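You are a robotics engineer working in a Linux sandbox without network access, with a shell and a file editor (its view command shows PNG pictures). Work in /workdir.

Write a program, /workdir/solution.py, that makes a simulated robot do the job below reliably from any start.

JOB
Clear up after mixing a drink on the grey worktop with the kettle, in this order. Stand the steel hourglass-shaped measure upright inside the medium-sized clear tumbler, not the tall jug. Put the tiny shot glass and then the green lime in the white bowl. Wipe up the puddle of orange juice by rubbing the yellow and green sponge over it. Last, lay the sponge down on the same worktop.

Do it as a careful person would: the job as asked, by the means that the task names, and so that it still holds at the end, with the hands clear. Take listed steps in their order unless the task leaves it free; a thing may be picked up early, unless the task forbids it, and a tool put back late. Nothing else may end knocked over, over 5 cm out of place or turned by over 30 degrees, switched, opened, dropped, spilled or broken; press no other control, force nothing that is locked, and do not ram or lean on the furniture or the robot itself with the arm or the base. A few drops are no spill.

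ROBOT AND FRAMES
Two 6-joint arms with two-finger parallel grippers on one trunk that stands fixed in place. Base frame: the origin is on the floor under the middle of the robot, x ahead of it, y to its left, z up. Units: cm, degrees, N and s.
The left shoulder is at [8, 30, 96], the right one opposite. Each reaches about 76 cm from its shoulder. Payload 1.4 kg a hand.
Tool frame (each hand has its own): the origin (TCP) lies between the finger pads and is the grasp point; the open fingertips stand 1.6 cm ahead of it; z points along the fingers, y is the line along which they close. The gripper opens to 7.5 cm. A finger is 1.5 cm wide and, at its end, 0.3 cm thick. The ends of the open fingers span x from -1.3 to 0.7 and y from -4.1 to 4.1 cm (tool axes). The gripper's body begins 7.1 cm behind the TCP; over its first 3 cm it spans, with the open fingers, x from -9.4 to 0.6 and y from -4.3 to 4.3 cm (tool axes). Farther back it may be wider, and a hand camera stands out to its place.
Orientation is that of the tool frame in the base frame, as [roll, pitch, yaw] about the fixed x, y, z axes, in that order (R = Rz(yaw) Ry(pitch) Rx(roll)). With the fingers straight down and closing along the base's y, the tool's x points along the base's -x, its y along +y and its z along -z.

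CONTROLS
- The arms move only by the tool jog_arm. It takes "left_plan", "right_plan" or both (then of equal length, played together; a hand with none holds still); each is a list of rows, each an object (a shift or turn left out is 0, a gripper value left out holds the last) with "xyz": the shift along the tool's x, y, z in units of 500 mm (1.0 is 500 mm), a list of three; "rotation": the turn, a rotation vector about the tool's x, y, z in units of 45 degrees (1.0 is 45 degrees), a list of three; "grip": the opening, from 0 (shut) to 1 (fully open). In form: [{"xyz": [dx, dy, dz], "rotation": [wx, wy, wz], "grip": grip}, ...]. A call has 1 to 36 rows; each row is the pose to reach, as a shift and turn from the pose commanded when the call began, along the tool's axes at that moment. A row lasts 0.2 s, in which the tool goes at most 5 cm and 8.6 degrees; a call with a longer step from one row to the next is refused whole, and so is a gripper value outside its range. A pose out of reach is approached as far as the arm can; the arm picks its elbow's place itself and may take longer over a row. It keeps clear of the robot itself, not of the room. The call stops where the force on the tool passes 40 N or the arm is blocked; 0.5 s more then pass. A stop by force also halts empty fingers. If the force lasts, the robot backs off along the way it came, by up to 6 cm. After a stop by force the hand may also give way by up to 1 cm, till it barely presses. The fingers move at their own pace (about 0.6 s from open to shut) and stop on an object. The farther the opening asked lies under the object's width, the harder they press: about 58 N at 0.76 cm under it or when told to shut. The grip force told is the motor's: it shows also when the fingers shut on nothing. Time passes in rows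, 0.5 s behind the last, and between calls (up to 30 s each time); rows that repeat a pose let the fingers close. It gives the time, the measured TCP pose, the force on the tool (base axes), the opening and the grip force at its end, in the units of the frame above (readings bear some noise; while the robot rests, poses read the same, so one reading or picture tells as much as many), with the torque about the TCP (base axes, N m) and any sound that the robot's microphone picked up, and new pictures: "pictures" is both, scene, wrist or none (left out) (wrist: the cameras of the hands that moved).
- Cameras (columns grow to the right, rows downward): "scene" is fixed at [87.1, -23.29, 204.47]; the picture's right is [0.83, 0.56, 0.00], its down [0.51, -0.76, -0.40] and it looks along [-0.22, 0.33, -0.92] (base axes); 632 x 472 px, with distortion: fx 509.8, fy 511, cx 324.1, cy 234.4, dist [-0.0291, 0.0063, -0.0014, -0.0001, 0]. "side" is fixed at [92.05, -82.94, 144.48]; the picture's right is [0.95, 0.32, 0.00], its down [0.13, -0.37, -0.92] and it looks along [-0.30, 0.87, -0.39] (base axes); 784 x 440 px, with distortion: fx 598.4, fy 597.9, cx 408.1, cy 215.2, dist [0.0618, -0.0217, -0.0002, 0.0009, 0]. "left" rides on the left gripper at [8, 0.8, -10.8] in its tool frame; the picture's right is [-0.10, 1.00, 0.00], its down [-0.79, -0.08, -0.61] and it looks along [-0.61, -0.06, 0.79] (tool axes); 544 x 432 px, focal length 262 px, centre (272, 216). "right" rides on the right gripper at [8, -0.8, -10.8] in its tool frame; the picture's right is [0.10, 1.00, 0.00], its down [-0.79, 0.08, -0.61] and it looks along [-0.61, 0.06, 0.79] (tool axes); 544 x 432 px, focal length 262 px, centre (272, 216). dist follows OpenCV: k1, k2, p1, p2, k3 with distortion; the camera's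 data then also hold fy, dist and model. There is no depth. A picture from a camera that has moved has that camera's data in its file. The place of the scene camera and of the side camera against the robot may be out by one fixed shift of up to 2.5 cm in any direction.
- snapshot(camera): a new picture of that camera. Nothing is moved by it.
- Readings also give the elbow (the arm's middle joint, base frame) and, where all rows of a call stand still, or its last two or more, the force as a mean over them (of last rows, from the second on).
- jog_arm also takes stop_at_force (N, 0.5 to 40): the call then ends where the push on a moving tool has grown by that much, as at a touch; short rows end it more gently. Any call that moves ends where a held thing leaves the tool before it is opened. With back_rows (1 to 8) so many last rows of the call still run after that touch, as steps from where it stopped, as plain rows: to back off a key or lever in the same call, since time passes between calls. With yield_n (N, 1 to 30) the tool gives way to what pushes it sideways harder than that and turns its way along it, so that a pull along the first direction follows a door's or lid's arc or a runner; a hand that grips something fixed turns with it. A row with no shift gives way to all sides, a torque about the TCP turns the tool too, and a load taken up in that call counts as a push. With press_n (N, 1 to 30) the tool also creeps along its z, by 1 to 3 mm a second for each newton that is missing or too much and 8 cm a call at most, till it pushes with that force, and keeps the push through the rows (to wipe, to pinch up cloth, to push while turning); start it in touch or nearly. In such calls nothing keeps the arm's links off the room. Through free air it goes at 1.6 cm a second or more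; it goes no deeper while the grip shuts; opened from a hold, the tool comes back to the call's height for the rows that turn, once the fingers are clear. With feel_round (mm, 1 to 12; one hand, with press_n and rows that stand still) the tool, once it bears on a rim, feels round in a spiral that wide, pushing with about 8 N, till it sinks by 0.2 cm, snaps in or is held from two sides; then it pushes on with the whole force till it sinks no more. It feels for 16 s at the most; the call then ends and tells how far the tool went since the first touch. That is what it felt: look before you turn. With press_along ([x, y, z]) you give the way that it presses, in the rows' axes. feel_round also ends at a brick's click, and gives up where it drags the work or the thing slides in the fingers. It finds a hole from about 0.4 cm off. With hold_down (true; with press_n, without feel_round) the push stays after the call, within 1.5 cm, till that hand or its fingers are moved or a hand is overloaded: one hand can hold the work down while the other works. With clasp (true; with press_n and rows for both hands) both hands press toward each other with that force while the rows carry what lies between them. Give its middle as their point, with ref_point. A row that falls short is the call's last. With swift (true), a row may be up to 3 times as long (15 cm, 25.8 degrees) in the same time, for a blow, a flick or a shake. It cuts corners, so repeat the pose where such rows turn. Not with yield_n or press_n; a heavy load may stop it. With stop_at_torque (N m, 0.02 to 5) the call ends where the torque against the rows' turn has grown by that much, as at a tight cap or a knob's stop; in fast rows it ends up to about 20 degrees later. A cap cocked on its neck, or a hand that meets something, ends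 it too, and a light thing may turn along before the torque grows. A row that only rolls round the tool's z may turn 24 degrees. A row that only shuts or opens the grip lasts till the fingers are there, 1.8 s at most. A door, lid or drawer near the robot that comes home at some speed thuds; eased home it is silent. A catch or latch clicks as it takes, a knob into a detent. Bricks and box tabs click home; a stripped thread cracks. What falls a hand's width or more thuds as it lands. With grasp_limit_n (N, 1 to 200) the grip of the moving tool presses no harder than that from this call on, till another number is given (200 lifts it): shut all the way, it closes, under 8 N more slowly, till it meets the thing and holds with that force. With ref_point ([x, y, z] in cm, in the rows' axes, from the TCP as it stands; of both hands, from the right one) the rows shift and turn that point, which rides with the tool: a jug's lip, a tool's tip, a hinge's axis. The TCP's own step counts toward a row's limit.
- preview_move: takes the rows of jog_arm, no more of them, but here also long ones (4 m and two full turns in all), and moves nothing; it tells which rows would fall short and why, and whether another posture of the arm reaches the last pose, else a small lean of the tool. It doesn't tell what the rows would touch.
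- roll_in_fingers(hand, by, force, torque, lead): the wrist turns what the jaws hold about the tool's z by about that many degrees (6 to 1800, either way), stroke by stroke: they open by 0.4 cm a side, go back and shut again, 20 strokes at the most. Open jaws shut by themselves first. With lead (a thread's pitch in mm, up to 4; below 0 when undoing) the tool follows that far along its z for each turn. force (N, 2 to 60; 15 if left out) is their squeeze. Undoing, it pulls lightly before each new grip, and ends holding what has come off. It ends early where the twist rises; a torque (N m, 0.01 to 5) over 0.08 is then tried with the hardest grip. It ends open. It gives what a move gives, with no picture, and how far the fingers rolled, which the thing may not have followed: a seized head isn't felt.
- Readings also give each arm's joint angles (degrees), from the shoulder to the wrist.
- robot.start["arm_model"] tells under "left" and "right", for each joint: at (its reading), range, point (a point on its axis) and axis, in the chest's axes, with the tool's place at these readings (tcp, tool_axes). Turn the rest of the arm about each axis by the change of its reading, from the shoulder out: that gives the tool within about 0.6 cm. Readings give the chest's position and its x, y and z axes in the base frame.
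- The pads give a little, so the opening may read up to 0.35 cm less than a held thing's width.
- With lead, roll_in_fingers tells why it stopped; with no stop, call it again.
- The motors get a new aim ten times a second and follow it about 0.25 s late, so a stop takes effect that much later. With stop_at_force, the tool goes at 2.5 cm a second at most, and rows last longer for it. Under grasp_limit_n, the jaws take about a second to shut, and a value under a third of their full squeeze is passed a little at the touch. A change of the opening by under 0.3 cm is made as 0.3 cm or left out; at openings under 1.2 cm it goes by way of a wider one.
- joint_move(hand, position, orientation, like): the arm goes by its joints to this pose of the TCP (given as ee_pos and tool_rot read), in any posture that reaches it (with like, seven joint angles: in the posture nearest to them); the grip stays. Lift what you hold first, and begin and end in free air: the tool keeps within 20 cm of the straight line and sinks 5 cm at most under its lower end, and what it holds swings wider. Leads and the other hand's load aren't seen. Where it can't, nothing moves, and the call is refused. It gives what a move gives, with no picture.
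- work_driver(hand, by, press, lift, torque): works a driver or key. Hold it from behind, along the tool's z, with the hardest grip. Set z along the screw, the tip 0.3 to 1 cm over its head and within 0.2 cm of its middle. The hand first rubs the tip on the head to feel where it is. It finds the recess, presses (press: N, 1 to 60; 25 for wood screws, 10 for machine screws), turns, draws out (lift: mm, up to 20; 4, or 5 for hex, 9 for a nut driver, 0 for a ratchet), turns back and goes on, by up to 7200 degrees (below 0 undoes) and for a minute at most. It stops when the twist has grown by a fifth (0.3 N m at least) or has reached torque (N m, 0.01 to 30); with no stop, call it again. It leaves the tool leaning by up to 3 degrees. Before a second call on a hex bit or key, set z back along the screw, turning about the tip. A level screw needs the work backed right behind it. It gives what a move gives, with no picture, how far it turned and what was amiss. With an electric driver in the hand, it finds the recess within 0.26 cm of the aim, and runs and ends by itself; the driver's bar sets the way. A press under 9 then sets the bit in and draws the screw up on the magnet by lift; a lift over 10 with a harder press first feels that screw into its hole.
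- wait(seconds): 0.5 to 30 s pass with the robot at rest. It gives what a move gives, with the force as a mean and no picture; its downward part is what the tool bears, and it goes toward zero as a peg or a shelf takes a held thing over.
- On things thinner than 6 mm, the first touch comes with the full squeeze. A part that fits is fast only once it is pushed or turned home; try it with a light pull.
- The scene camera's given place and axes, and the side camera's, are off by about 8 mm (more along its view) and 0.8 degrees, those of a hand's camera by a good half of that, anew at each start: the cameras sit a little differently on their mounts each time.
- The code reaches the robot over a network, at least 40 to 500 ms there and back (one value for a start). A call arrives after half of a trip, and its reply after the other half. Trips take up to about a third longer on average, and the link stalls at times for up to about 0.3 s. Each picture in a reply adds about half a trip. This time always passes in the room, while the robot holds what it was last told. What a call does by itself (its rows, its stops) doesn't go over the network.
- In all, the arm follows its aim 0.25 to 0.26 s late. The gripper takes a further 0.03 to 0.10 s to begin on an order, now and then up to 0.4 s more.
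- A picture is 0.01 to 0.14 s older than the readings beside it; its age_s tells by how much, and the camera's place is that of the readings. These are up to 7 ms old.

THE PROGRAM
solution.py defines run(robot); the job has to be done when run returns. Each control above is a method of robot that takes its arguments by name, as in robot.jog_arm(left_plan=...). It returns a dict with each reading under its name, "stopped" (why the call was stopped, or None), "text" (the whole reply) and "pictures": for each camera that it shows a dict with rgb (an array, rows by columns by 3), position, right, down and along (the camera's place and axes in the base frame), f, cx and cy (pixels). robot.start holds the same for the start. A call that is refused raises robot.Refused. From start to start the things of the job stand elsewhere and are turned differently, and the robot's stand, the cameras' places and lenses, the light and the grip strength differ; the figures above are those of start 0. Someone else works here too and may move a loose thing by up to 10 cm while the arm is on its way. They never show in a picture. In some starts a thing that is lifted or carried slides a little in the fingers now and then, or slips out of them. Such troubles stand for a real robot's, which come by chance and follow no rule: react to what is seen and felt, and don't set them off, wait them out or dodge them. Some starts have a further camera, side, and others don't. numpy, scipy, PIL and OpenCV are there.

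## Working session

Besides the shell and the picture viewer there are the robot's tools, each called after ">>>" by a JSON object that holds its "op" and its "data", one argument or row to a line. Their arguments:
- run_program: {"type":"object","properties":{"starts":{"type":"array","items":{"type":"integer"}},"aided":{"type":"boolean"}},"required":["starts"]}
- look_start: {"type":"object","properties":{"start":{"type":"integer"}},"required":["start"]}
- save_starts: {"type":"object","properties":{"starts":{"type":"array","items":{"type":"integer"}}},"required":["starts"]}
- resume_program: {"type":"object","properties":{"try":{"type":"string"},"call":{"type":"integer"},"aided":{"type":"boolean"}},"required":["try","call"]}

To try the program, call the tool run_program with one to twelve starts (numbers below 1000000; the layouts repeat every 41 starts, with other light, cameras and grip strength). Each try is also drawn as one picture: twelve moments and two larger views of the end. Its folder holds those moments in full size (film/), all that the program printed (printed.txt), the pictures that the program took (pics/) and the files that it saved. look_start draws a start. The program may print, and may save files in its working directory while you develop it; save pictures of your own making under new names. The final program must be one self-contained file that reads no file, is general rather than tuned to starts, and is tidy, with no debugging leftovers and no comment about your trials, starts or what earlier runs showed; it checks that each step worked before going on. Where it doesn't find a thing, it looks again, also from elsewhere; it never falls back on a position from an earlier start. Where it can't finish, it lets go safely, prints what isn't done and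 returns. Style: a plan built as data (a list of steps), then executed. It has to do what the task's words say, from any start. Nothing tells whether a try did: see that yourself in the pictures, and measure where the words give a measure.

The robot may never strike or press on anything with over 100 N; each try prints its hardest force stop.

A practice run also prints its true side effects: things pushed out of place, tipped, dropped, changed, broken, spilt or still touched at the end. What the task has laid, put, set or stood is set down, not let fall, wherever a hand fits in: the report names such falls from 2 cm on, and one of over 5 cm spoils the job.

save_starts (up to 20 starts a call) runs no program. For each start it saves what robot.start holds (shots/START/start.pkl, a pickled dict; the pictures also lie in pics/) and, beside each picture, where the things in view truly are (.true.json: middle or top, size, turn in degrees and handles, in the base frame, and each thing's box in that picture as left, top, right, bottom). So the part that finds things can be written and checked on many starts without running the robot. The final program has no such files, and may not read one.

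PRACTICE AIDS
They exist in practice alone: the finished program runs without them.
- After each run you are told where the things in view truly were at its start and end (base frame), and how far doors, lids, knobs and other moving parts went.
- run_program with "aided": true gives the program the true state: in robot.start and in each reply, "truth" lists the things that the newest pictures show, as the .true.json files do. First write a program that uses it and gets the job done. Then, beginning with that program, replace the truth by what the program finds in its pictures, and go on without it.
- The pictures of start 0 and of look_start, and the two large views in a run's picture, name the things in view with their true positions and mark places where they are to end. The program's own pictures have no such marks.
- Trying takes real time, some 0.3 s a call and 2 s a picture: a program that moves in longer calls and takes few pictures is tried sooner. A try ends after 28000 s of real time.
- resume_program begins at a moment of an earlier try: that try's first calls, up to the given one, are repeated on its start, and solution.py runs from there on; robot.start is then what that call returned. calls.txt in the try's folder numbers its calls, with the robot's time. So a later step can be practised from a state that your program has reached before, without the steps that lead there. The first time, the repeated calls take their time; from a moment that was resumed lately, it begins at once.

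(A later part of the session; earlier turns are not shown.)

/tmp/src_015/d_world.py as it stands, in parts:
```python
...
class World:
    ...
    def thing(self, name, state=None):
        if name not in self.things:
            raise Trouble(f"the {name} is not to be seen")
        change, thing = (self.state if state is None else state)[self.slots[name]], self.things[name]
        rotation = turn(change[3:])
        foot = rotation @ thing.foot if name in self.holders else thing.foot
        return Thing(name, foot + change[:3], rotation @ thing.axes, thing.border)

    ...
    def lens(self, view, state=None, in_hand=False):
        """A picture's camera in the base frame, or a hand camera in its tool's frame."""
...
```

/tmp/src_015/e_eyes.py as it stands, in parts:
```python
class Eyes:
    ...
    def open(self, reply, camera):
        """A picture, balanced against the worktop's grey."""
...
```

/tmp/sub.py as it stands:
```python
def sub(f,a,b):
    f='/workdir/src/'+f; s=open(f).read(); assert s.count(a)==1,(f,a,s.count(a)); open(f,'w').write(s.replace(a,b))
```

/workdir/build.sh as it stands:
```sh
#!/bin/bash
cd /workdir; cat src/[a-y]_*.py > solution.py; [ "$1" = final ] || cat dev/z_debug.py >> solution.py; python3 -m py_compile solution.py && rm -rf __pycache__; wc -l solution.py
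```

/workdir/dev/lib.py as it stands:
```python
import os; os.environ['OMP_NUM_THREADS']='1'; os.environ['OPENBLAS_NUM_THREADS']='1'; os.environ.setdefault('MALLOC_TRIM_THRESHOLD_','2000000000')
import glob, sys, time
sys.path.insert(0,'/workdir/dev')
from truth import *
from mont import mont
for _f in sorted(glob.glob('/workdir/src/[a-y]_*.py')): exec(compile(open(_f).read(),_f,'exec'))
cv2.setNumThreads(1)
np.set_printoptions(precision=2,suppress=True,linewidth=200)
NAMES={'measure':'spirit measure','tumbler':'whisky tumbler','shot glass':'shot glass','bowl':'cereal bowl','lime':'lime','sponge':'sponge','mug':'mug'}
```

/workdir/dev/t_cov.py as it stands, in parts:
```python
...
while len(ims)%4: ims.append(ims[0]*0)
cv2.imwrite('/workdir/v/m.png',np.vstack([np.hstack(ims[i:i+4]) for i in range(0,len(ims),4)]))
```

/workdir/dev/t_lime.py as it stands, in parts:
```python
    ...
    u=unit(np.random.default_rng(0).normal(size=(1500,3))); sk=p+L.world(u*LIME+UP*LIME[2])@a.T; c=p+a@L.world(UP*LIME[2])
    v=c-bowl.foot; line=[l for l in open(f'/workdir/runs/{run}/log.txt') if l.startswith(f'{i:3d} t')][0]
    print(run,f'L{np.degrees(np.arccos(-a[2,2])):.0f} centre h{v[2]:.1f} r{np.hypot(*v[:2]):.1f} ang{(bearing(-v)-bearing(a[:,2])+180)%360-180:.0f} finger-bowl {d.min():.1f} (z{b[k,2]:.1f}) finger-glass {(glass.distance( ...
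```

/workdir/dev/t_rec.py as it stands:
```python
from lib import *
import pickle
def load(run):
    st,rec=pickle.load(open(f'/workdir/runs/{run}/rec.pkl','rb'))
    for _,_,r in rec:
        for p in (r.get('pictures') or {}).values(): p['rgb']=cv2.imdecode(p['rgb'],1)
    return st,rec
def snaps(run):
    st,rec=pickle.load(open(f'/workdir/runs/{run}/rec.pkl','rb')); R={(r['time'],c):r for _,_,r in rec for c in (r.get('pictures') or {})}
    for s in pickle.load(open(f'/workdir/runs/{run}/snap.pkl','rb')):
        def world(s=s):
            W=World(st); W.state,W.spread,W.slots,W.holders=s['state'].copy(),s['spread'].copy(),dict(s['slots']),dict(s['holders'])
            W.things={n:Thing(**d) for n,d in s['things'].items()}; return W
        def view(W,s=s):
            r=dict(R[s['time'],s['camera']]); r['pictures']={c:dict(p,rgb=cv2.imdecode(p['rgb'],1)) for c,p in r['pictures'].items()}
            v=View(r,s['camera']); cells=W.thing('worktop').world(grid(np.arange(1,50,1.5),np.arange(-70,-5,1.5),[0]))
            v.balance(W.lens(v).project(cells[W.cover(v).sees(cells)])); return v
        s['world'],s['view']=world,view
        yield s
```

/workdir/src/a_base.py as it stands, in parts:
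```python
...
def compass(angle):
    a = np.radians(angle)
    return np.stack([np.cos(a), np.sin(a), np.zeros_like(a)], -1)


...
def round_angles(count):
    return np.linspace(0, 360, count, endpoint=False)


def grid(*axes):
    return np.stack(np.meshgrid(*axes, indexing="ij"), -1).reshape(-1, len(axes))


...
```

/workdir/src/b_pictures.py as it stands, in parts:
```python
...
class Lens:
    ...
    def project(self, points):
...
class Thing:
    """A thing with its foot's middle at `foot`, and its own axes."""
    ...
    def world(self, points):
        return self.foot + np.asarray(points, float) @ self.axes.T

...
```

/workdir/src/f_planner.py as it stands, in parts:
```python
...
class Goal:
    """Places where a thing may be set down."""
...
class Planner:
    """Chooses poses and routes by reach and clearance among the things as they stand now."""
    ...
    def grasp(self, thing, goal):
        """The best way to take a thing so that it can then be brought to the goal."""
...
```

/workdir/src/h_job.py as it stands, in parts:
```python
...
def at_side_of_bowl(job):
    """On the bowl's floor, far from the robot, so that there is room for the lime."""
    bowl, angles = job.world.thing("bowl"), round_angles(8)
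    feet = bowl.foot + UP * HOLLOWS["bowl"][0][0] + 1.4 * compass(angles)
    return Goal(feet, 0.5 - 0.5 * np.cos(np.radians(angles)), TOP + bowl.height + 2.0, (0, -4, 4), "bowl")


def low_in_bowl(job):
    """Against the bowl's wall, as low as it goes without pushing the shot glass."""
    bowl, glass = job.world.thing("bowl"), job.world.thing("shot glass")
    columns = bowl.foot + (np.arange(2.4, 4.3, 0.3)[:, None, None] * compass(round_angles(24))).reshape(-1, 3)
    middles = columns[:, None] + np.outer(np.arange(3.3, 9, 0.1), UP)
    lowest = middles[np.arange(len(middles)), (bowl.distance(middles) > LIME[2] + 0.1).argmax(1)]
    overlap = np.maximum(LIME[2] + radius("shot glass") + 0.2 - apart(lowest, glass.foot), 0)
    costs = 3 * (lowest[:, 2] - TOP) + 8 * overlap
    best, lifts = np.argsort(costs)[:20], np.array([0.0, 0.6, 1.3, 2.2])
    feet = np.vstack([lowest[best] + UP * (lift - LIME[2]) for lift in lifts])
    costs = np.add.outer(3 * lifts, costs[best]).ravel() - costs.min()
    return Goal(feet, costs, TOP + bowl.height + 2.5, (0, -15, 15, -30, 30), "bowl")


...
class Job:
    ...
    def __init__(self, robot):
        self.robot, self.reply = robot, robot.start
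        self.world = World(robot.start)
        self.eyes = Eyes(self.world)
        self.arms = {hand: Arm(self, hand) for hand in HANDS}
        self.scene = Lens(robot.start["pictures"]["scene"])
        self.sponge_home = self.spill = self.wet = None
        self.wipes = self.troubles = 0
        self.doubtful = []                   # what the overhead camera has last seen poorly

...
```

```bash
cd /tmp && python3 - <<'E'
from sub import sub
sub('h_job.py','''    """On the bowl's floor, far from the robot, so that there is room for the lime."""
    bowl, angles = job.world.thing("bowl"), round_angles(8)
    feet = bowl.foot + UP * HOLLOWS["bowl"][0][0] + 1.4 * compass(angles)
    return Goal(feet, 0.5 - 0.5 * np.cos(np.radians(angles)), TOP + bowl.height + 2.0, (0, -4, 4), "bowl")


def low_in_bowl(job):
    """Against the bowl's wall, as low as it goes without pushing the shot glass."""
    bowl, glass = job.world.thing("bowl"), job.world.thing("shot glass")
''','''    """On the bowl's floor, at the side that leaves the most room for setting the lime down."""
    bowl = job.world.thing("bowl")
    feet = bowl.foot + UP * HOLLOWS["bowl"][0][0] + 1.4 * compass(round_angles(8))
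    if job.lime_costs is None:
        planner, costs = Planner(job.world, "lime"), []
        for foot in feet:
            glass = planner.things["shot glass"] = Thing("shot glass", foot, np.eye(3))
            costs.append(min(planner.grasp(job.world.thing("lime"), low_in_bowl(job, glass)).cost, 25))
        job.lime_costs = 0.7 * (np.array(costs) - min(costs))
    return Goal(feet, job.lime_costs, TOP + bowl.height + 2.0, (0, -4, 4), "bowl")


def low_in_bowl(job, glass=None):
    """Against the bowl's wall, as low as it goes without pushing the shot glass."""
    bowl, glass = job.world.thing("bowl"), glass or job.world.thing("shot glass")
''')
sub('h_job.py','self.sponge_home = self.spill = self.wet = None','self.sponge_home = self.spill = self.wet = self.lime_costs = None')
E
cd /workdir/dev && sed -i 's/J.spill=W.thing(.puddle.).foot$/J.spill=W.thing("puddle").foot; J.lime_costs=None/' t_plan.py && grep -n "target" ../src/f_planner.py; export MALLOC_TRIM_THRESHOLD_=2000000000 MALLOC_MMAP_THRESHOLD_=2000000000; (SEED=2 python3 t_plan.py 5 9 22 7 3 18 > /tmp/p1.txt & SEED=2 python3 t_plan.py 16 11 23 29 14 10 > /tmp/p2.txt; wait); sort -n /tmp/p1.txt /tmp/p2.txt
```

```text
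78:        self.target = None                   # a wide container, to which the fingers may come closer
86:        return np.min([thing.distance(points) + 0.25 * (name == self.target) for name, thing in self.things.items()
174:        self.target = "bowl" if goal.support == "bowl" else None
3 mea l30/30 1 [1s]| sho l50/50 3 [21s]| lim r45/60 4 c1.2/0.4 z4.5 [1s]| spo r35/35 1 [1s]|
5 R(12) mea l45/45 0 mea l78/82 10 c3.6/0.4 [12s]| sho r65/65 8 c0.5/1.2 [9s]| lim l50/65 11 c1.1/0.3 z6.7 [2s]| spo r45/45 2 [1s]|
7 mea l35/35 1 c4.8/0.6 [1s]| sho l45/49 11 c0.5/1.7 s5.0/0.4 [38s]| lim l45/60 6 c1.2/0.3 s9.7/0.5 z4.5 [3s]| spo r35/35 1 [0s]|
9 mea l72/76 7 [1s]| sho r63/63 7 c0.4/0.9 [27s]| lim l50/65 10 c1.3/0.3 s14.7/0.7 z6.7 [4s]| spo l50/50 2 [1s]|
10 mea l40/40 2 c4.9/0.6 [1s]| sho l57/61 5 c1.8/0.5 [37s]| lim r50/50 5 c1.1/0.4 z4.5 [4s]| spo l50/50 2 [1s]|
11 mea l50/50 3 c3.6/0.6 [1s]| sho r50/50 1 [30s]| lim l45/60 5 c1.2/0.4 z4.5 [2s]| spo r35/35 1 [1s]|
14 mea l45/45 2 c6.4/0.6 [1s]| sho l45/45 1 [26s]| lim l45/60 3 c1.2/0.4 z4.5 [1s]| spo l35/35 2 [1s]|
16 mea l78/82 9 c2.2/0.5 s10.8/0.7 [2s]| sho l65/69 11 c0.6/0.5 [34s]| R(12) lim l30/30 1 lim r65/65 9 c1.9/0.3 s2.8/0.7 z5.1 [26s]| spo r50/50 2 [1s]|
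18 mea l63/63 3 c1.9/0.6 [2s]| sho r57/57 4 c1.1/0.3 [17s]| lim r46/61 9 c0.7/0.2 z4.5 [2s]| spo r40/40 1 [0s]|
22 mea l40/40 2 c6.3/0.6 [1s]| sho l52/52 3 [17s]| lim r50/50 4 c1.1/0.4 z4.5 [2s]| spo r35/35 1 [0s]|
23 mea l63/63 3 c3.1/0.6 [1s]| sho r45/45 1 [27s]| lim r32/46 5 z4.5 [3s]| spo r30/30 3 [1s]|
29 mea l63/63 3 c3.1/0.6 [1s]| sho l52/53 2 [36s]| lim l45/60 5 c1.2/0.4 s9.6/0.8 z4.5 [2s]| spo r35/35 1 [0s]|
```

```bash
cd /tmp && python3 - <<'E'
from sub import sub
sub('h_job.py','''    costs = 3 * (lowest[:, 2] - TOP) + 8 * overlap
    best, lifts = np.argsort(costs)[:20], np.array([0.0, 0.6, 1.3, 2.2])
    feet = np.vstack([lowest[best] + UP * (lift - LIME[2]) for lift in lifts])
    costs = np.add.outer(3 * lifts, costs[best]).ravel() - costs.min()
    return Goal(feet, costs, TOP + bowl.height + 2.5, (0, -15, 15, -30, 30), "bowl")
''','''    best = np.argsort(3 * lowest[:, 2] + 8 * overlap)[:20]
    middles = np.vstack([lowest[best] + UP * lift for lift in (0.0, 0.5, 1.1, 2.0)])
    costs = np.interp(middles[:, 2] - TOP, [3.3, 5.2, 9], [0, 5.7, 28]) + 8 * np.tile(overlap[best], 4)
    return Goal(middles - UP * LIME[2], costs - costs.min(), TOP + bowl.height + 2.5, (0, -15, 15, -30, 30), "bowl")
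''')
E
cd /workdir && ./build.sh && RP=/tmp/rp timeout 100 python3 dev/replay.py runs/015_start13 2>&1 | tail -5
```

```text
1866 solution.py
  File "<string>", line 1468, in view
  File "<string>", line 893, in open
  File "<string>", line 233, in __init__
KeyError: 'scene'
```

>>> {"op": "run_program", "data": {
  "starts": [14,17,23,30,50,15,18,19,20,24,26,27]
}}

```text
start 14: the program ran to its end; ended at 295 s after 128 calls; force stops 0; side effects: none; picture: runs/018_start14/film.png
truly, at the start (base frame, cm): spirit measure middle [42.9, 28.4, 95.4], turned -26.0 degrees; tumbler top [57.3, 26.1, 92.5], turned -178.0 degrees; shot glass middle [55.8, 14.6, 94.0], turned -2.0 degrees; cereal bowl middle [57.6, -4.0, 94.4], turned 0.0 degrees; lime middle [38.9, 15.5, 93.4]; sponge middle [43.1, -8.3, 92.6]; left wet bar worktop top [65.8, 18.1, 91.0], turned -90.0 degrees; mug middle [48.0, 43.0, 95.7], turned -160.0 degrees; whisky tumbler middle [57.3, 26.1, 95.4], turned -178.0 degrees; kettle switch middle [61.3, 35.3, 94.8], turned to 0.0 degrees (shut 0.0, open 14.0); top wet bar drawer middle [59.5, 23.8, 78.7], slid to 0.0 (shut 0.0, open 47.5); second wet bar drawer middle [59.5, 23.8, 64.1], slid to 0.0 (shut 0.0, open 47.5); kettle base middle [71.0, 40.8, 92.1], turned -90.0 degrees; kettle middle [71.0, 37.7, 102.4], turned -90.0 degrees
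truly, at the end (base frame, cm): spirit measure middle [57.1, 25.9, 96.9], turned -35.0 degrees; tumbler top [57.3, 26.1, 92.5], turned -178.0 degrees; shot glass middle [56.2, -2.8, 94.8], turned -19.0 degrees; cereal bowl middle [57.6, -4.0, 94.4], turned 0.0 degrees; lime middle [59.8, -5.5, 94.5]; sponge middle [44.2, -11.1, 92.6]; left wet bar worktop top [65.8, 18.1, 91.0], turned -90.0 degrees; mug middle [48.0, 43.0, 95.7], turned -160.0 degrees; whisky tumbler middle [57.3, 26.1, 95.4], turned -178.0 degrees; kettle switch middle [61.3, 35.3, 94.8], turned to 0.0 degrees (shut 0.0, open 14.0)
truly, parts that move: kettle switch turns from 0 (shut) to 14 (open) degrees: 0 at the start, 0 to 0 on the way, 0 at the end; top wet bar drawer slides from 0 (shut) to 475 (open) mm: 0 at the start, 0 to 0 on the way, 0 at the end; second wet bar drawer slides from 0 (shut) to 475 (open) mm: 0 at the start, 0 to 0 on the way, 0 at the end; kettle lid turns from 0 (shut) to 82 (open) degrees: -0 at the start, -0 to -0 on the way, -0 at the end

start 17: the program ran to its end; ended at 261 s after 120 calls; force stops 0; side effects: none; picture: runs/018_start17/film.png
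truly, at the start (base frame, cm): spirit measure middle [53.5, -0.3, 95.4], turned 2.0 degrees; tumbler top [62.8, 4.6, 92.5], turned 137.0 degrees; shot glass middle [54.5, -7.2, 94.0], turned -5.0 degrees; cereal bowl middle [59.0, -20.0, 94.4], turned 0.0 degrees; lime middle [45.1, -0.5, 93.4]; sponge middle [42.3, -31.1, 92.6]; left wet bar worktop top [65.8, 3.1, 91.0], turned -90.0 degrees; mug middle [48.0, 28.0, 95.7], turned -160.0 degrees; kettle switch middle [61.3, 20.3, 94.8], turned to 0.0 degrees (shut 0.0, open 14.0); top wet bar drawer middle [59.5, 8.8, 78.7], slid to 0.0 (shut 0.0, open 47.5); whisky tumbler middle [62.8, 4.6, 95.4], turned 137.0 degrees; second wet bar drawer middle [59.5, 8.8, 64.1], slid to 0.0 (shut 0.0, open 47.5); kettle base middle [71.0, 25.8, 92.1], turned -90.0 degrees; kettle middle [71.0, 22.7, 102.4], turned -90.0 degrees
truly, at the end (base frame, cm): spirit measure middle [62.7, 4.7, 96.9], turned 11.0 degrees; tumbler top [62.8, 4.6, 92.5], turned 137.0 degrees; shot glass middle [57.0, -20.3, 94.9], turned -25.0 degrees; cereal bowl middle [59.0, -20.0, 94.4], turned 0.0 degrees; lime middle [61.9, -20.2, 95.0]; sponge middle [44.0, -26.0, 92.6]; left wet bar worktop top [65.8, 3.1, 91.0], turned -90.0 degrees; mug middle [48.0, 28.0, 95.7], turned -160.0 degrees; kettle switch middle [61.3, 20.3, 94.8], turned to 0.0 degrees (shut 0.0, open 14.0); kettle lid middle [71.1, 25.5, 112.5], turned to -0.0 degrees (shut 0.0, open 82.0)
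truly, parts that move: kettle switch turns from 0 (shut) to 14 (open) degrees: 0 at the start, 0 to 0 on the way, 0 at the end; top wet bar drawer slides from 0 (shut) to 475 (open) mm: 0 at the start, 0 to 0 on the way, 0 at the end; second wet bar drawer slides from 0 (shut) to 475 (open) mm: 0 at the start, 0 to 0 on the way, 0 at the end; kettle lid turns from 0 (shut) to 82 (open) degrees: -0 at the start, -0 to -0 on the way, -0 at the end

start 23: the program ran to its end; ended at 315 s after 133 calls; force stops 0; side effects: none; picture: runs/018_start23/film.png
truly, at the start (base frame, cm): spirit measure middle [56.2, 16.1, 95.4], turned -92.0 degrees; tumbler top [64.2, 7.0, 92.5], turned -92.0 degrees; shot glass middle [54.2, 2.2, 94.0], turned -151.0 degrees; cereal bowl middle [59.0, -15.0, 94.4], turned 0.0 degrees; lime middle [45.2, 7.5, 93.4]; sponge middle [43.4, -22.2, 92.6]; left wet bar worktop top [65.8, 8.1, 91.0], turned -90.0 degrees; mug middle [48.0, 33.0, 95.7], turned -160.0 degrees; kettle switch middle [61.3, 25.3, 94.8], turned to 0.0 degrees (shut 0.0, open 14.0); top wet bar drawer middle [59.5, 13.8, 78.7], slid to 0.0 (shut 0.0, open 47.5); whisky tumbler middle [64.2, 7.0, 95.4], turned -92.0 degrees; second wet bar drawer middle [59.5, 13.8, 64.1], slid to 0.0 (shut 0.0, open 47.5); kettle base middle [71.0, 30.8, 92.1], turned -90.0 degrees; kettle middle [71.0, 27.7, 102.4], turned -90.0 degrees
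truly, at the end (base frame, cm): spirit measure middle [64.6, 7.0, 96.9], turned -90.0 degrees; tumbler top [64.2, 7.0, 92.5], turned -92.0 degrees; shot glass middle [60.4, -14.1, 94.9], turned 124.0 degrees; cereal bowl middle [58.8, -15.2, 94.4], turned 0.0 degrees; lime middle [57.1, -16.9, 94.3]; sponge middle [44.1, -21.1, 92.6]; left wet bar worktop top [65.8, 8.1, 91.0], turned -90.0 degrees; mug middle [48.0, 33.0, 95.7], turned -160.0 degrees; kettle switch middle [61.3, 25.3, 94.8], turned to 0.0 degrees (shut 0.0, open 14.0); kettle lid middle [71.1, 30.5, 112.5], turned to -0.0 degrees (shut 0.0, open 82.0)
truly, parts that move: kettle switch turns from 0 (shut) to 14 (open) degrees: 0 at the start, 0 to 0 on the way, 0 at the end; top wet bar drawer slides from 0 (shut) to 475 (open) mm: 0 at the start, 0 to 0 on the way, 0 at the end; second wet bar drawer slides from 0 (shut) to 475 (open) mm: 0 at the start, 0 to 0 on the way, 0 at the end; kettle lid turns from 0 (shut) to 82 (open) degrees: -0 at the start, -0 to -0 on the way, -0 at the end
put the shot glass in the bowl: the shot glass is not where it was

start 30: the program ran to its end; ended at 271 s after 124 calls; force stops 0; side effects: none; picture: runs/018_start30/film.png
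truly, at the start (base frame, cm): spirit measure middle [49.3, 14.8, 95.4], turned 5.0 degrees; tumbler top [69.3, 5.1, 92.5], turned -15.0 degrees; shot glass middle [56.0, 2.6, 94.0], turned 169.0 degrees; cereal bowl middle [65.1, -15.7, 94.4], turned 122.0 degrees; lime middle [43.5, 3.5, 93.4]; sponge middle [43.9, -16.8, 92.6]; left wet bar worktop top [70.8, 8.1, 91.0], turned -90.0 degrees; mug middle [53.0, 33.0, 95.7], turned -160.0 degrees; kettle switch middle [66.3, 25.3, 94.8], turned to 0.0 degrees (shut 0.0, open 14.0); top wet bar drawer middle [64.5, 13.8, 78.7], slid to 0.0 (shut 0.0, open 47.5)
truly, at the end (base frame, cm): spirit measure middle [69.4, 4.9, 96.9], turned 5.0 degrees; tumbler top [69.3, 5.1, 92.5], turned -15.0 degrees; shot glass middle [63.3, -15.6, 94.8], turned 161.0 degrees; cereal bowl middle [65.1, -15.7, 94.4], turned 122.0 degrees; lime middle [67.5, -15.4, 94.3]; sponge middle [49.7, -20.7, 92.6]; left wet bar worktop top [70.8, 8.1, 91.0], turned -90.0 degrees; mug middle [53.0, 33.0, 95.7], turned -160.0 degrees; kettle switch middle [66.3, 25.3, 94.8], turned to 0.0 degrees (shut 0.0, open 14.0)
truly, parts that move: kettle switch turns from 0 (shut) to 14 (open) degrees: 0 at the start, 0 to 0 on the way, 0 at the end; top wet bar drawer slides from 0 (shut) to 475 (open) mm: 0 at the start, 0 to 0 on the way, 0 at the end; kettle lid turns from 0 (shut) to 82 (open) degrees: -0 at the start, -0 to -0 on the way, -0 at the end; second wet bar drawer slides from 0 (shut) to 475 (open) mm: 0 at the start, 0 to 0 on the way, 0 at the end

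start 50: the program ran to its end; ended at 286 s after 131 calls; force stops 0; side effects: none; picture: runs/018_start50/film.png
truly, at the start (base frame, cm): spirit measure middle [59.0, 24.6, 95.4], turned 114.0 degrees; tumbler top [77.7, 16.8, 92.5], turned -25.0 degrees; shot glass middle [65.0, 6.3, 94.0], turned -12.0 degrees; cereal bowl middle [69.0, -5.0, 94.4], turned 0.0 degrees; lime middle [49.5, 16.9, 93.4]; sponge middle [51.1, -14.8, 92.6]; mug middle [58.0, 43.0, 95.7], turned -160.0 degrees; top wet bar drawer middle [69.5, 23.8, 78.7], slid to 0.0 (shut 0.0, open 47.5); kettle switch middle [71.3, 35.3, 94.8], turned to 0.0 degrees (shut 0.0, open 14.0); second wet bar drawer middle [69.5, 23.8, 64.1], slid to 0.0 (shut 0.0, open 47.5); whisky tumbler middle [77.7, 16.8, 95.4], turned -25.0 degrees; kettle base middle [81.0, 40.8, 92.1], turned -90.0 degrees; kettle middle [81.0, 37.7, 102.4], turned -90.0 degrees
truly, at the end (base frame, cm): spirit measure middle [78.4, 16.3, 96.9], turned 109.0 degrees; tumbler top [77.7, 16.8, 92.5], turned -25.0 degrees; shot glass middle [69.4, -6.4, 94.8], turned -29.0 degrees; cereal bowl middle [68.8, -4.7, 94.4], turned -4.0 degrees; lime middle [68.4, -2.2, 94.4]; sponge middle [53.8, -10.7, 92.6]; left wet bar worktop top [75.8, 18.1, 91.0], turned -90.0 degrees; mug middle [58.0, 43.0, 95.7], turned -160.0 degrees
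truly, parts that move: top wet bar drawer slides from 0 (shut) to 475 (open) mm: 0 at the start, 0 to 0 on the way, 0 at the end; kettle switch turns from 0 (shut) to 14 (open) degrees: 0 at the start, 0 to 0 on the way, 0 at the end; second wet bar drawer slides from 0 (shut) to 475 (open) mm: 0 at the start, 0 to 0 on the way, 0 at the end; kettle lid turns from 0 (shut) to 82 (open) degrees: -0 at the start, -0 to -0 on the way, -0 at the end

start 15: the program ran to its end; ended at 323 s after 130 calls; force stops 0; side effects: none; picture: runs/018_start15/film.png
truly, at the start (base frame, cm): spirit measure middle [46.7, 18.3, 95.4], turned 8.0 degrees; tumbler top [58.2, 10.1, 92.5], turned 111.0 degrees; shot glass middle [55.9, 0.4, 94.0], turned -72.0 degrees; cereal bowl middle [59.0, -15.0, 94.4], turned 0.0 degrees; lime middle [44.5, 8.3, 93.4]; sponge middle [42.1, -26.9, 92.6]; left wet bar worktop top [65.8, 8.1, 91.0], turned -90.0 degrees; mug middle [48.0, 33.0, 95.7], turned -160.0 degrees; kettle switch middle [61.3, 25.3, 94.8], turned to 0.0 degrees (shut 0.0, open 14.0); whisky tumbler middle [58.2, 10.1, 95.4], turned 111.0 degrees; top wet bar drawer middle [59.5, 13.8, 78.7], slid to 0.0 (shut 0.0, open 47.5); second wet bar drawer middle [59.5, 13.8, 64.1], slid to 0.0 (shut 0.0, open 47.5); kettle base middle [71.0, 30.8, 92.1], turned -90.0 degrees; kettle middle [71.0, 27.7, 102.4], turned -90.0 degrees
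truly, at the end (base frame, cm): spirit measure middle [58.2, 10.2, 96.9], turned 7.0 degrees; tumbler top [58.2, 10.1, 92.5], turned 111.0 degrees; shot glass middle [56.9, -15.0, 94.9], turned -100.0 degrees; cereal bowl middle [59.0, -15.0, 94.4], turned 0.0 degrees; lime middle [61.6, -15.5, 94.8]; sponge middle [43.9, -20.4, 92.6]; left wet bar worktop top [65.8, 8.1, 91.0], turned -90.0 degrees; mug middle [48.0, 33.0, 95.7], turned -160.0 degrees; kettle switch middle [61.3, 25.3, 94.8], turned to 0.0 degrees (shut 0.0, open 14.0); whisky tumbler middle [58.2, 10.1, 95.4], turned 111.0 degrees; kettle lid middle [71.1, 30.5, 112.5], turned to -0.0 degrees (shut 0.0, open 82.0)
truly, parts that move: kettle switch turns from 0 (shut) to 14 (open) degrees: 0 at the start, 0 to 0 on the way, 0 at the end; top wet bar drawer slides from 0 (shut) to 475 (open) mm: 0 at the start, 0 to 0 on the way, 0 at the end; second wet bar drawer slides from 0 (shut) to 475 (open) mm: 0 at the start, 0 to 0 on the way, 0 at the end; kettle lid turns from 0 (shut) to 82 (open) degrees: -0 at the start, -0 to -0 on the way, -0 at the end

start 18: the program ran to its end; ended at 304 s after 127 calls; force stops 0; side effects: none; picture: runs/018_start18/film.png
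truly, at the start (base frame, cm): spirit measure middle [55.9, 23.5, 95.4], turned 1.0 degrees; tumbler top [64.8, 9.9, 92.5], turned -24.0 degrees; shot glass middle [65.8, -0.7, 94.0], turned 50.0 degrees; cereal bowl middle [69.0, -15.0, 94.4], turned 0.0 degrees; lime middle [50.0, 6.8, 93.4]; sponge middle [54.5, -17.0, 92.6]; left wet bar worktop top [75.8, 8.1, 91.0], turned -90.0 degrees; mug middle [58.0, 33.0, 95.7], turned -160.0 degrees; kettle switch middle [71.3, 25.3, 94.8], turned to 0.0 degrees (shut 0.0, open 14.0); whisky tumbler middle [64.8, 9.9, 95.4], turned -24.0 degrees; top wet bar drawer middle [69.5, 13.8, 78.7], slid to 0.0 (shut 0.0, open 47.5); kettle base middle [81.0, 30.8, 92.1], turned -90.0 degrees; second wet bar drawer middle [69.5, 13.8, 64.1], slid to 0.0 (shut 0.0, open 47.5); kettle middle [81.0, 27.7, 102.4], turned -90.0 degrees
truly, at the end (base frame, cm): spirit measure middle [65.5, 9.7, 96.9], turned -6.0 degrees; tumbler top [64.9, 9.8, 92.5], turned -23.0 degrees; shot glass middle [67.5, -16.3, 94.9], turned 53.0 degrees; cereal bowl middle [69.0, -15.0, 94.4], turned 0.0 degrees; lime middle [70.7, -13.1, 94.4]; sponge middle [53.9, -21.0, 92.6]; left wet bar worktop top [75.8, 8.1, 91.0], turned -90.0 degrees; mug middle [58.0, 33.0, 95.7], turned -160.0 degrees
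truly, parts that move: kettle switch turns from 0 (shut) to 14 (open) degrees: 0 at the start, 0 to 0 on the way, 0 at the end; top wet bar drawer slides from 0 (shut) to 475 (open) mm: 0 at the start, 0 to 0 on the way, 0 at the end; second wet bar drawer slides from 0 (shut) to 475 (open) mm: 0 at the start, 0 to 0 on the way, 0 at the end; kettle lid turns from 0 (shut) to 82 (open) degrees: -0 at the start, -0 to -0 on the way, -0 at the end

start 19: the program ran to its end; ended at 271 s after 121 calls; force stops 0; side effects: none; picture: runs/018_start19/film.png
truly, at the start (base frame, cm): spirit measure middle [39.0, 23.0, 95.4], turned -103.0 degrees; tumbler top [67.5, 4.6, 92.5], turned -177.0 degrees; shot glass middle [56.9, 7.2, 94.0], turned -31.0 degrees; cereal bowl middle [59.0, -15.0, 94.4], turned 0.0 degrees; lime middle [43.2, 3.6, 93.4]; sponge middle [40.8, -19.4, 92.6]; left wet bar worktop top [65.8, 8.1, 91.0], turned -90.0 degrees; mug middle [48.0, 33.0, 95.7], turned -160.0 degrees; kettle switch middle [61.3, 25.3, 94.8], turned to 0.0 degrees (shut 0.0, open 14.0); top wet bar drawer middle [59.5, 13.8, 78.7], slid to 0.0 (shut 0.0, open 47.5); kettle base middle [71.0, 30.8, 92.1], turned -90.0 degrees; kettle middle [71.0, 27.7, 102.4], turned -90.0 degrees
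truly, at the end (base frame, cm): spirit measure middle [67.6, 5.0, 96.9], turned -121.0 degrees; tumbler top [67.5, 4.6, 92.5], turned -177.0 degrees; shot glass middle [57.1, -14.7, 94.9], turned -66.0 degrees; cereal bowl middle [59.0, -15.0, 94.4], turned 0.0 degrees; lime middle [61.6, -15.9, 94.5]; sponge middle [43.8, -21.2, 92.6]; left wet bar worktop top [65.8, 8.1, 91.0], turned -90.0 degrees; mug middle [48.0, 33.0, 95.7], turned -160.0 degrees; kettle switch middle [61.3, 25.3, 94.8], turned to 0.0 degrees (shut 0.0, open 14.0); kettle lid middle [71.1, 30.5, 112.5], turned to -0.0 degrees (shut 0.0, open 82.0); kettle middle [71.0, 27.7, 102.4], turned -90.0 degrees
truly, parts that move: kettle switch turns from 0 (shut) to 14 (open) degrees: 0 at the start, 0 to 0 on the way, 0 at the end; top wet bar drawer slides from 0 (shut) to 475 (open) mm: 0 at the start, 0 to 0 on the way, 0 at the end; kettle lid turns from 0 (shut) to 82 (open) degrees: -0 at the start, -0 to -0 on the way, -0 at the end; second wet bar drawer slides from 0 (shut) to 475 (open) mm: 0 at the start, 0 to 0 on the way, 0 at the end

start 20: the program ran to its end; ended at 265 s after 125 calls; force stops 0; side effects: lime was let fall 2 cm into its place; picture: runs/018_start20/film.png
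truly, at the start (base frame, cm): spirit measure middle [41.6, 21.9, 95.4], turned 102.0 degrees; tumbler top [57.4, 15.0, 92.5], turned -6.0 degrees; shot glass middle [58.3, 3.7, 94.0], turned -72.0 degrees; cereal bowl middle [57.7, -13.7, 94.4], turned 89.0 degrees; lime middle [47.3, 6.9, 93.4]; sponge middle [40.1, -26.9, 92.6]; left wet bar worktop top [65.8, 8.1, 91.0], turned -90.0 degrees; mug middle [48.0, 33.0, 95.7], turned -160.0 degrees; whisky tumbler middle [57.4, 15.0, 95.4], turned -6.0 degrees; kettle switch middle [61.3, 25.3, 94.8], turned to 0.0 degrees (shut 0.0, open 14.0); top wet bar drawer middle [59.5, 13.8, 78.7], slid to 0.0 (shut 0.0, open 47.5); second wet bar drawer middle [59.5, 13.8, 64.1], slid to 0.0 (shut 0.0, open 47.5); kettle base middle [71.0, 30.8, 92.1], turned -90.0 degrees; kettle middle [71.0, 27.7, 102.4], turned -90.0 degrees
truly, at the end (base frame, cm): spirit measure middle [57.3, 15.1, 96.9], turned 91.0 degrees; tumbler top [57.4, 15.0, 92.5], turned -6.0 degrees; shot glass middle [59.4, -14.1, 94.8], turned -90.0 degrees; cereal bowl middle [57.5, -13.7, 94.4], turned 88.0 degrees; lime middle [54.8, -13.6, 94.6]; sponge middle [44.0, -21.1, 92.6]; left wet bar worktop top [65.8, 8.1, 91.0], turned -90.0 degrees; mug middle [48.0, 33.0, 95.7], turned -160.0 degrees; whisky tumbler middle [57.4, 15.0, 95.4], turned -6.0 degrees; kettle switch middle [61.3, 25.3, 94.8], turned to 0.0 degrees (shut 0.0, open 14.0); kettle lid middle [71.1, 30.5, 112.5], turned to -0.0 degrees (shut 0.0, open 82.0)
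truly, parts that move: kettle switch turns from 0 (shut) to 14 (open) degrees: 0 at the start, 0 to 0 on the way, 0 at the end; top wet bar drawer slides from 0 (shut) to 475 (open) mm: 0 at the start, 0 to 0 on the way, 0 at the end; second wet bar drawer slides from 0 (shut) to 475 (open) mm: 0 at the start, 0 to 0 on the way, 0 at the end; kettle lid turns from 0 (shut) to 82 (open) degrees: -0 at the start, -0 to -0 on the way, -0 at the end

start 24: the program ran to its end; ended at 271 s after 124 calls; force stops 0; side effects: none; picture: runs/018_start24/film.png
truly, at the start (base frame, cm): spirit measure middle [46.2, 22.7, 95.4], turned 171.0 degrees; tumbler top [68.3, 18.3, 92.5], turned -155.0 degrees; shot glass middle [53.0, 15.1, 94.0], turned 2.0 degrees; cereal bowl middle [59.6, -6.5, 94.4], turned 87.0 degrees; lime middle [37.7, 14.4, 93.4]; sponge middle [43.4, -11.0, 92.6]; left wet bar worktop top [65.8, 18.1, 91.0], turned -90.0 degrees; mug middle [48.0, 43.0, 95.7], turned -160.0 degrees; top wet bar drawer middle [59.5, 23.8, 78.7], slid to 0.0 (shut 0.0, open 47.5); kettle switch middle [61.3, 35.3, 94.8], turned to 0.0 degrees (shut 0.0, open 14.0); second wet bar drawer middle [59.5, 23.8, 64.1], slid to 0.0 (shut 0.0, open 47.5); whisky tumbler middle [68.3, 18.3, 95.4], turned -155.0 degrees; kettle base middle [71.0, 40.8, 92.1], turned -90.0 degrees; kettle middle [71.0, 37.7, 102.4], turned -90.0 degrees
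truly, at the end (base frame, cm): spirit measure middle [68.5, 18.3, 96.9], turned 170.0 degrees; tumbler top [68.3, 18.3, 92.5], turned -155.0 degrees; shot glass middle [58.4, -7.8, 94.8], turned -9.0 degrees; cereal bowl middle [59.6, -6.5, 94.4], turned 87.0 degrees; lime middle [61.3, -4.4, 94.5]; sponge middle [43.9, -10.8, 92.6]; left wet bar worktop top [65.8, 18.1, 91.0], turned -90.0 degrees; mug middle [48.0, 43.0, 95.7], turned -160.0 degrees; kettle switch middle [61.3, 35.3, 94.8], turned to 0.0 degrees (shut 0.0, open 14.0)
truly, parts that move: top wet bar drawer slides from 0 (shut) to 475 (open) mm: 0 at the start, 0 to 0 on the way, 0 at the end; kettle switch turns from 0 (shut) to 14 (open) degrees: 0 at the start, 0 to 0 on the way, 0 at the end; second wet bar drawer slides from 0 (shut) to 475 (open) mm: 0 at the start, 0 to 0 on the way, 0 at the end; kettle lid turns from 0 (shut) to 82 (open) degrees: -0 at the start, -0 to -0 on the way, -0 at the end

start 26: the program ran to its end; ended at 285 s after 126 calls; force stops 0; side effects: none; picture: runs/018_start26/film.png
truly, at the start (base frame, cm): spirit measure middle [48.8, 21.4, 95.4], turned -130.0 degrees; tumbler top [63.7, 8.6, 92.5], turned 69.0 degrees; shot glass middle [54.2, 6.1, 94.0], turned -100.0 degrees; cereal bowl middle [59.4, -16.1, 94.4], turned 149.0 degrees; lime middle [37.1, 16.7, 93.4]; sponge middle [38.4, -28.9, 92.6]; left wet bar worktop top [65.8, 8.1, 91.0], turned -90.0 degrees; mug middle [48.0, 33.0, 95.7], turned -160.0 degrees; kettle switch middle [61.3, 25.3, 94.8], turned to 0.0 degrees (shut 0.0, open 14.0); whisky tumbler middle [63.7, 8.6, 95.4], turned 69.0 degrees; kettle middle [71.0, 27.7, 102.4], turned -90.0 degrees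; top wet bar drawer middle [59.5, 13.8, 78.7], slid to 0.0 (shut 0.0, open 47.5); kettle lid middle [71.1, 30.5, 112.5], turned to -0.0 degrees (shut 0.0, open 82.0); kettle base middle [71.0, 30.8, 92.1], turned -90.0 degrees
truly, at the end (base frame, cm): spirit measure middle [63.9, 9.0, 96.9], turned -138.0 degrees; tumbler top [63.7, 8.6, 92.5], turned 69.0 degrees; shot glass middle [57.6, -16.3, 94.8], turned -129.0 degrees; cereal bowl middle [59.4, -16.1, 94.4], turned 149.0 degrees; lime middle [62.2, -16.1, 94.8]; sponge middle [44.3, -21.5, 92.6]; left wet bar worktop top [65.8, 8.1, 91.0], turned -90.0 degrees; mug middle [48.0, 33.0, 95.7], turned -160.0 degrees; kettle switch middle [61.3, 25.3, 94.8], turned to 0.0 degrees (shut 0.0, open 14.0); kettle lid middle [71.1, 30.5, 112.5], turned to -0.0 degrees (shut 0.0, open 82.0)
truly, parts that move: kettle switch turns from 0 (shut) to 14 (open) degrees: 0 at the start, 0 to 0 on the way, 0 at the end; top wet bar drawer slides from 0 (shut) to 475 (open) mm: 0 at the start, 0 to 0 on the way, 0 at the end; kettle lid turns from 0 (shut) to 82 (open) degrees: -0 at the start, -0 to -0 on the way, -0 at the end; second wet bar drawer slides from 0 (shut) to 475 (open) mm: 0 at the start, 0 to 0 on the way, 0 at the end

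start 27: the program ran to its end; ended at 300 s after 144 calls; force stops 0; side effects: none; picture: runs/018_start27/film.png
truly, at the start (base frame, cm): spirit measure middle [55.5, 21.8, 95.4], turned 29.0 degrees; tumbler top [61.5, 8.5, 92.5], turned 96.0 degrees; shot glass middle [51.8, 3.6, 94.0], turned 58.0 degrees; cereal bowl middle [58.7, -13.8, 94.4], turned -92.0 degrees; lime middle [40.9, 6.8, 93.4]; sponge middle [39.5, -17.4, 92.6]; left wet bar worktop top [65.8, 8.1, 91.0], turned -90.0 degrees; mug middle [48.0, 33.0, 95.7], turned -160.0 degrees; kettle switch middle [61.3, 25.3, 94.8], turned to 0.0 degrees (shut 0.0, open 14.0); top wet bar drawer middle [59.5, 13.8, 78.7], slid to 0.0 (shut 0.0, open 47.5); whisky tumbler middle [61.5, 8.5, 95.4], turned 96.0 degrees; second wet bar drawer middle [59.5, 13.8, 64.1], slid to 0.0 (shut 0.0, open 47.5); kettle base middle [71.0, 30.8, 92.1], turned -90.0 degrees; kettle middle [71.0, 27.7, 102.4], turned -90.0 degrees
truly, at the end (base frame, cm): spirit measure middle [61.8, 8.3, 96.9], turned 21.0 degrees; tumbler top [61.5, 8.5, 92.5], turned 96.0 degrees; shot glass middle [56.8, -14.0, 94.9], turned 25.0 degrees; cereal bowl middle [58.7, -13.8, 94.4], turned -92.0 degrees; lime middle [61.4, -13.6, 94.5]; sponge middle [43.7, -20.9, 92.6]; left wet bar worktop top [65.8, 8.1, 91.0], turned -90.0 degrees; mug middle [48.0, 33.0, 95.7], turned -160.0 degrees; kettle switch middle [61.3, 25.3, 94.8], turned to 0.0 degrees (shut 0.0, open 14.0); kettle lid middle [71.1, 30.5, 112.5], turned to -0.0 degrees (shut 0.0, open 82.0); whisky tumbler middle [61.5, 8.5, 95.4], turned 96.0 degrees
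truly, parts that move: kettle switch turns from 0 (shut) to 14 (open) degrees: 0 at the start, 0 to 0 on the way, 0 at the end; top wet bar drawer slides from 0 (shut) to 475 (open) mm: 0 at the start, 0 to 0 on the way, 0 at the end; second wet bar drawer slides from 0 (shut) to 475 (open) mm: 0 at the start, 0 to 0 on the way, 0 at the end; kettle lid turns from 0 (shut) to 82 (open) degrees: -0 at the start, -0 to -0 on the way, -0 at the end
put the shot glass in the bowl: the shot glass is not where it was
```

```bash
cd /workdir && cat > dev/ends.py <<'E'
import sys,glob,cv2,numpy as np,pickle,re
sys.path.insert(0,'/workdir/dev')
from t_rec import *
ims=[]
for run in sorted(p.split('/')[-1] for a in sys.argv[1:] for p in glob.glob(f'/workdir/runs/{a}*')):
    S=[s for s in snaps(run) if s['camera']=='scene']; s=S[-1]; W=s['world'](); v=s['view'](W); lens=W.lens(v); wt=W.thing('worktop')
    xs,ys=np.arange(46,-4,-0.13),np.arange(-15,-75,-0.13)
    px=lens.project(wt.world(grid(xs,ys,[2]))).reshape(len(xs),len(ys),2).astype(np.float32)
    im=cv2.remap(v.reply['pictures']['scene']['rgb'][...,::-1],px,None,cv2.INTER_CUBIC)
    cv2.putText(im,run,(4,16),0,0.55,(0,255,255),2); ims.append(im)
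    print(run,[l.strip()[l.strip().index('JUICE'):][:26] for l in open(f'/workdir/runs/{run}/log.txt') if 'JUICE' in l])
while len(ims)%4: ims.append(ims[0]*0)
cv2.imwrite('/workdir/v/m.png',np.vstack([np.hstack(ims[i:i+4]) for i in range(0,len(ims),4)]))
E
python3 dev/ends.py 018_
```

```text
018_start14 ['JUICE seen 0.96 wet 0']
018_start15 ['JUICE seen 1.00 wet 0']
018_start17 ['JUICE seen 1.00 wet 0']
018_start18 ['JUICE seen 1.00 wet 0']
018_start19 ['JUICE seen 0.99 wet 0']
018_start20 ['JUICE seen 0.95 wet 0']
018_start23 ['JUICE seen 1.00 wet 0']
018_start24 ['JUICE seen 1.00 wet 0']
018_start26 ['JUICE seen 1.00 wet 0']
018_start27 ['JUICE seen 0.99 wet 0']
018_start30 ['JUICE seen 0.97 wet 0']
018_start50 ['JUICE seen 0.99 wet 0']
```

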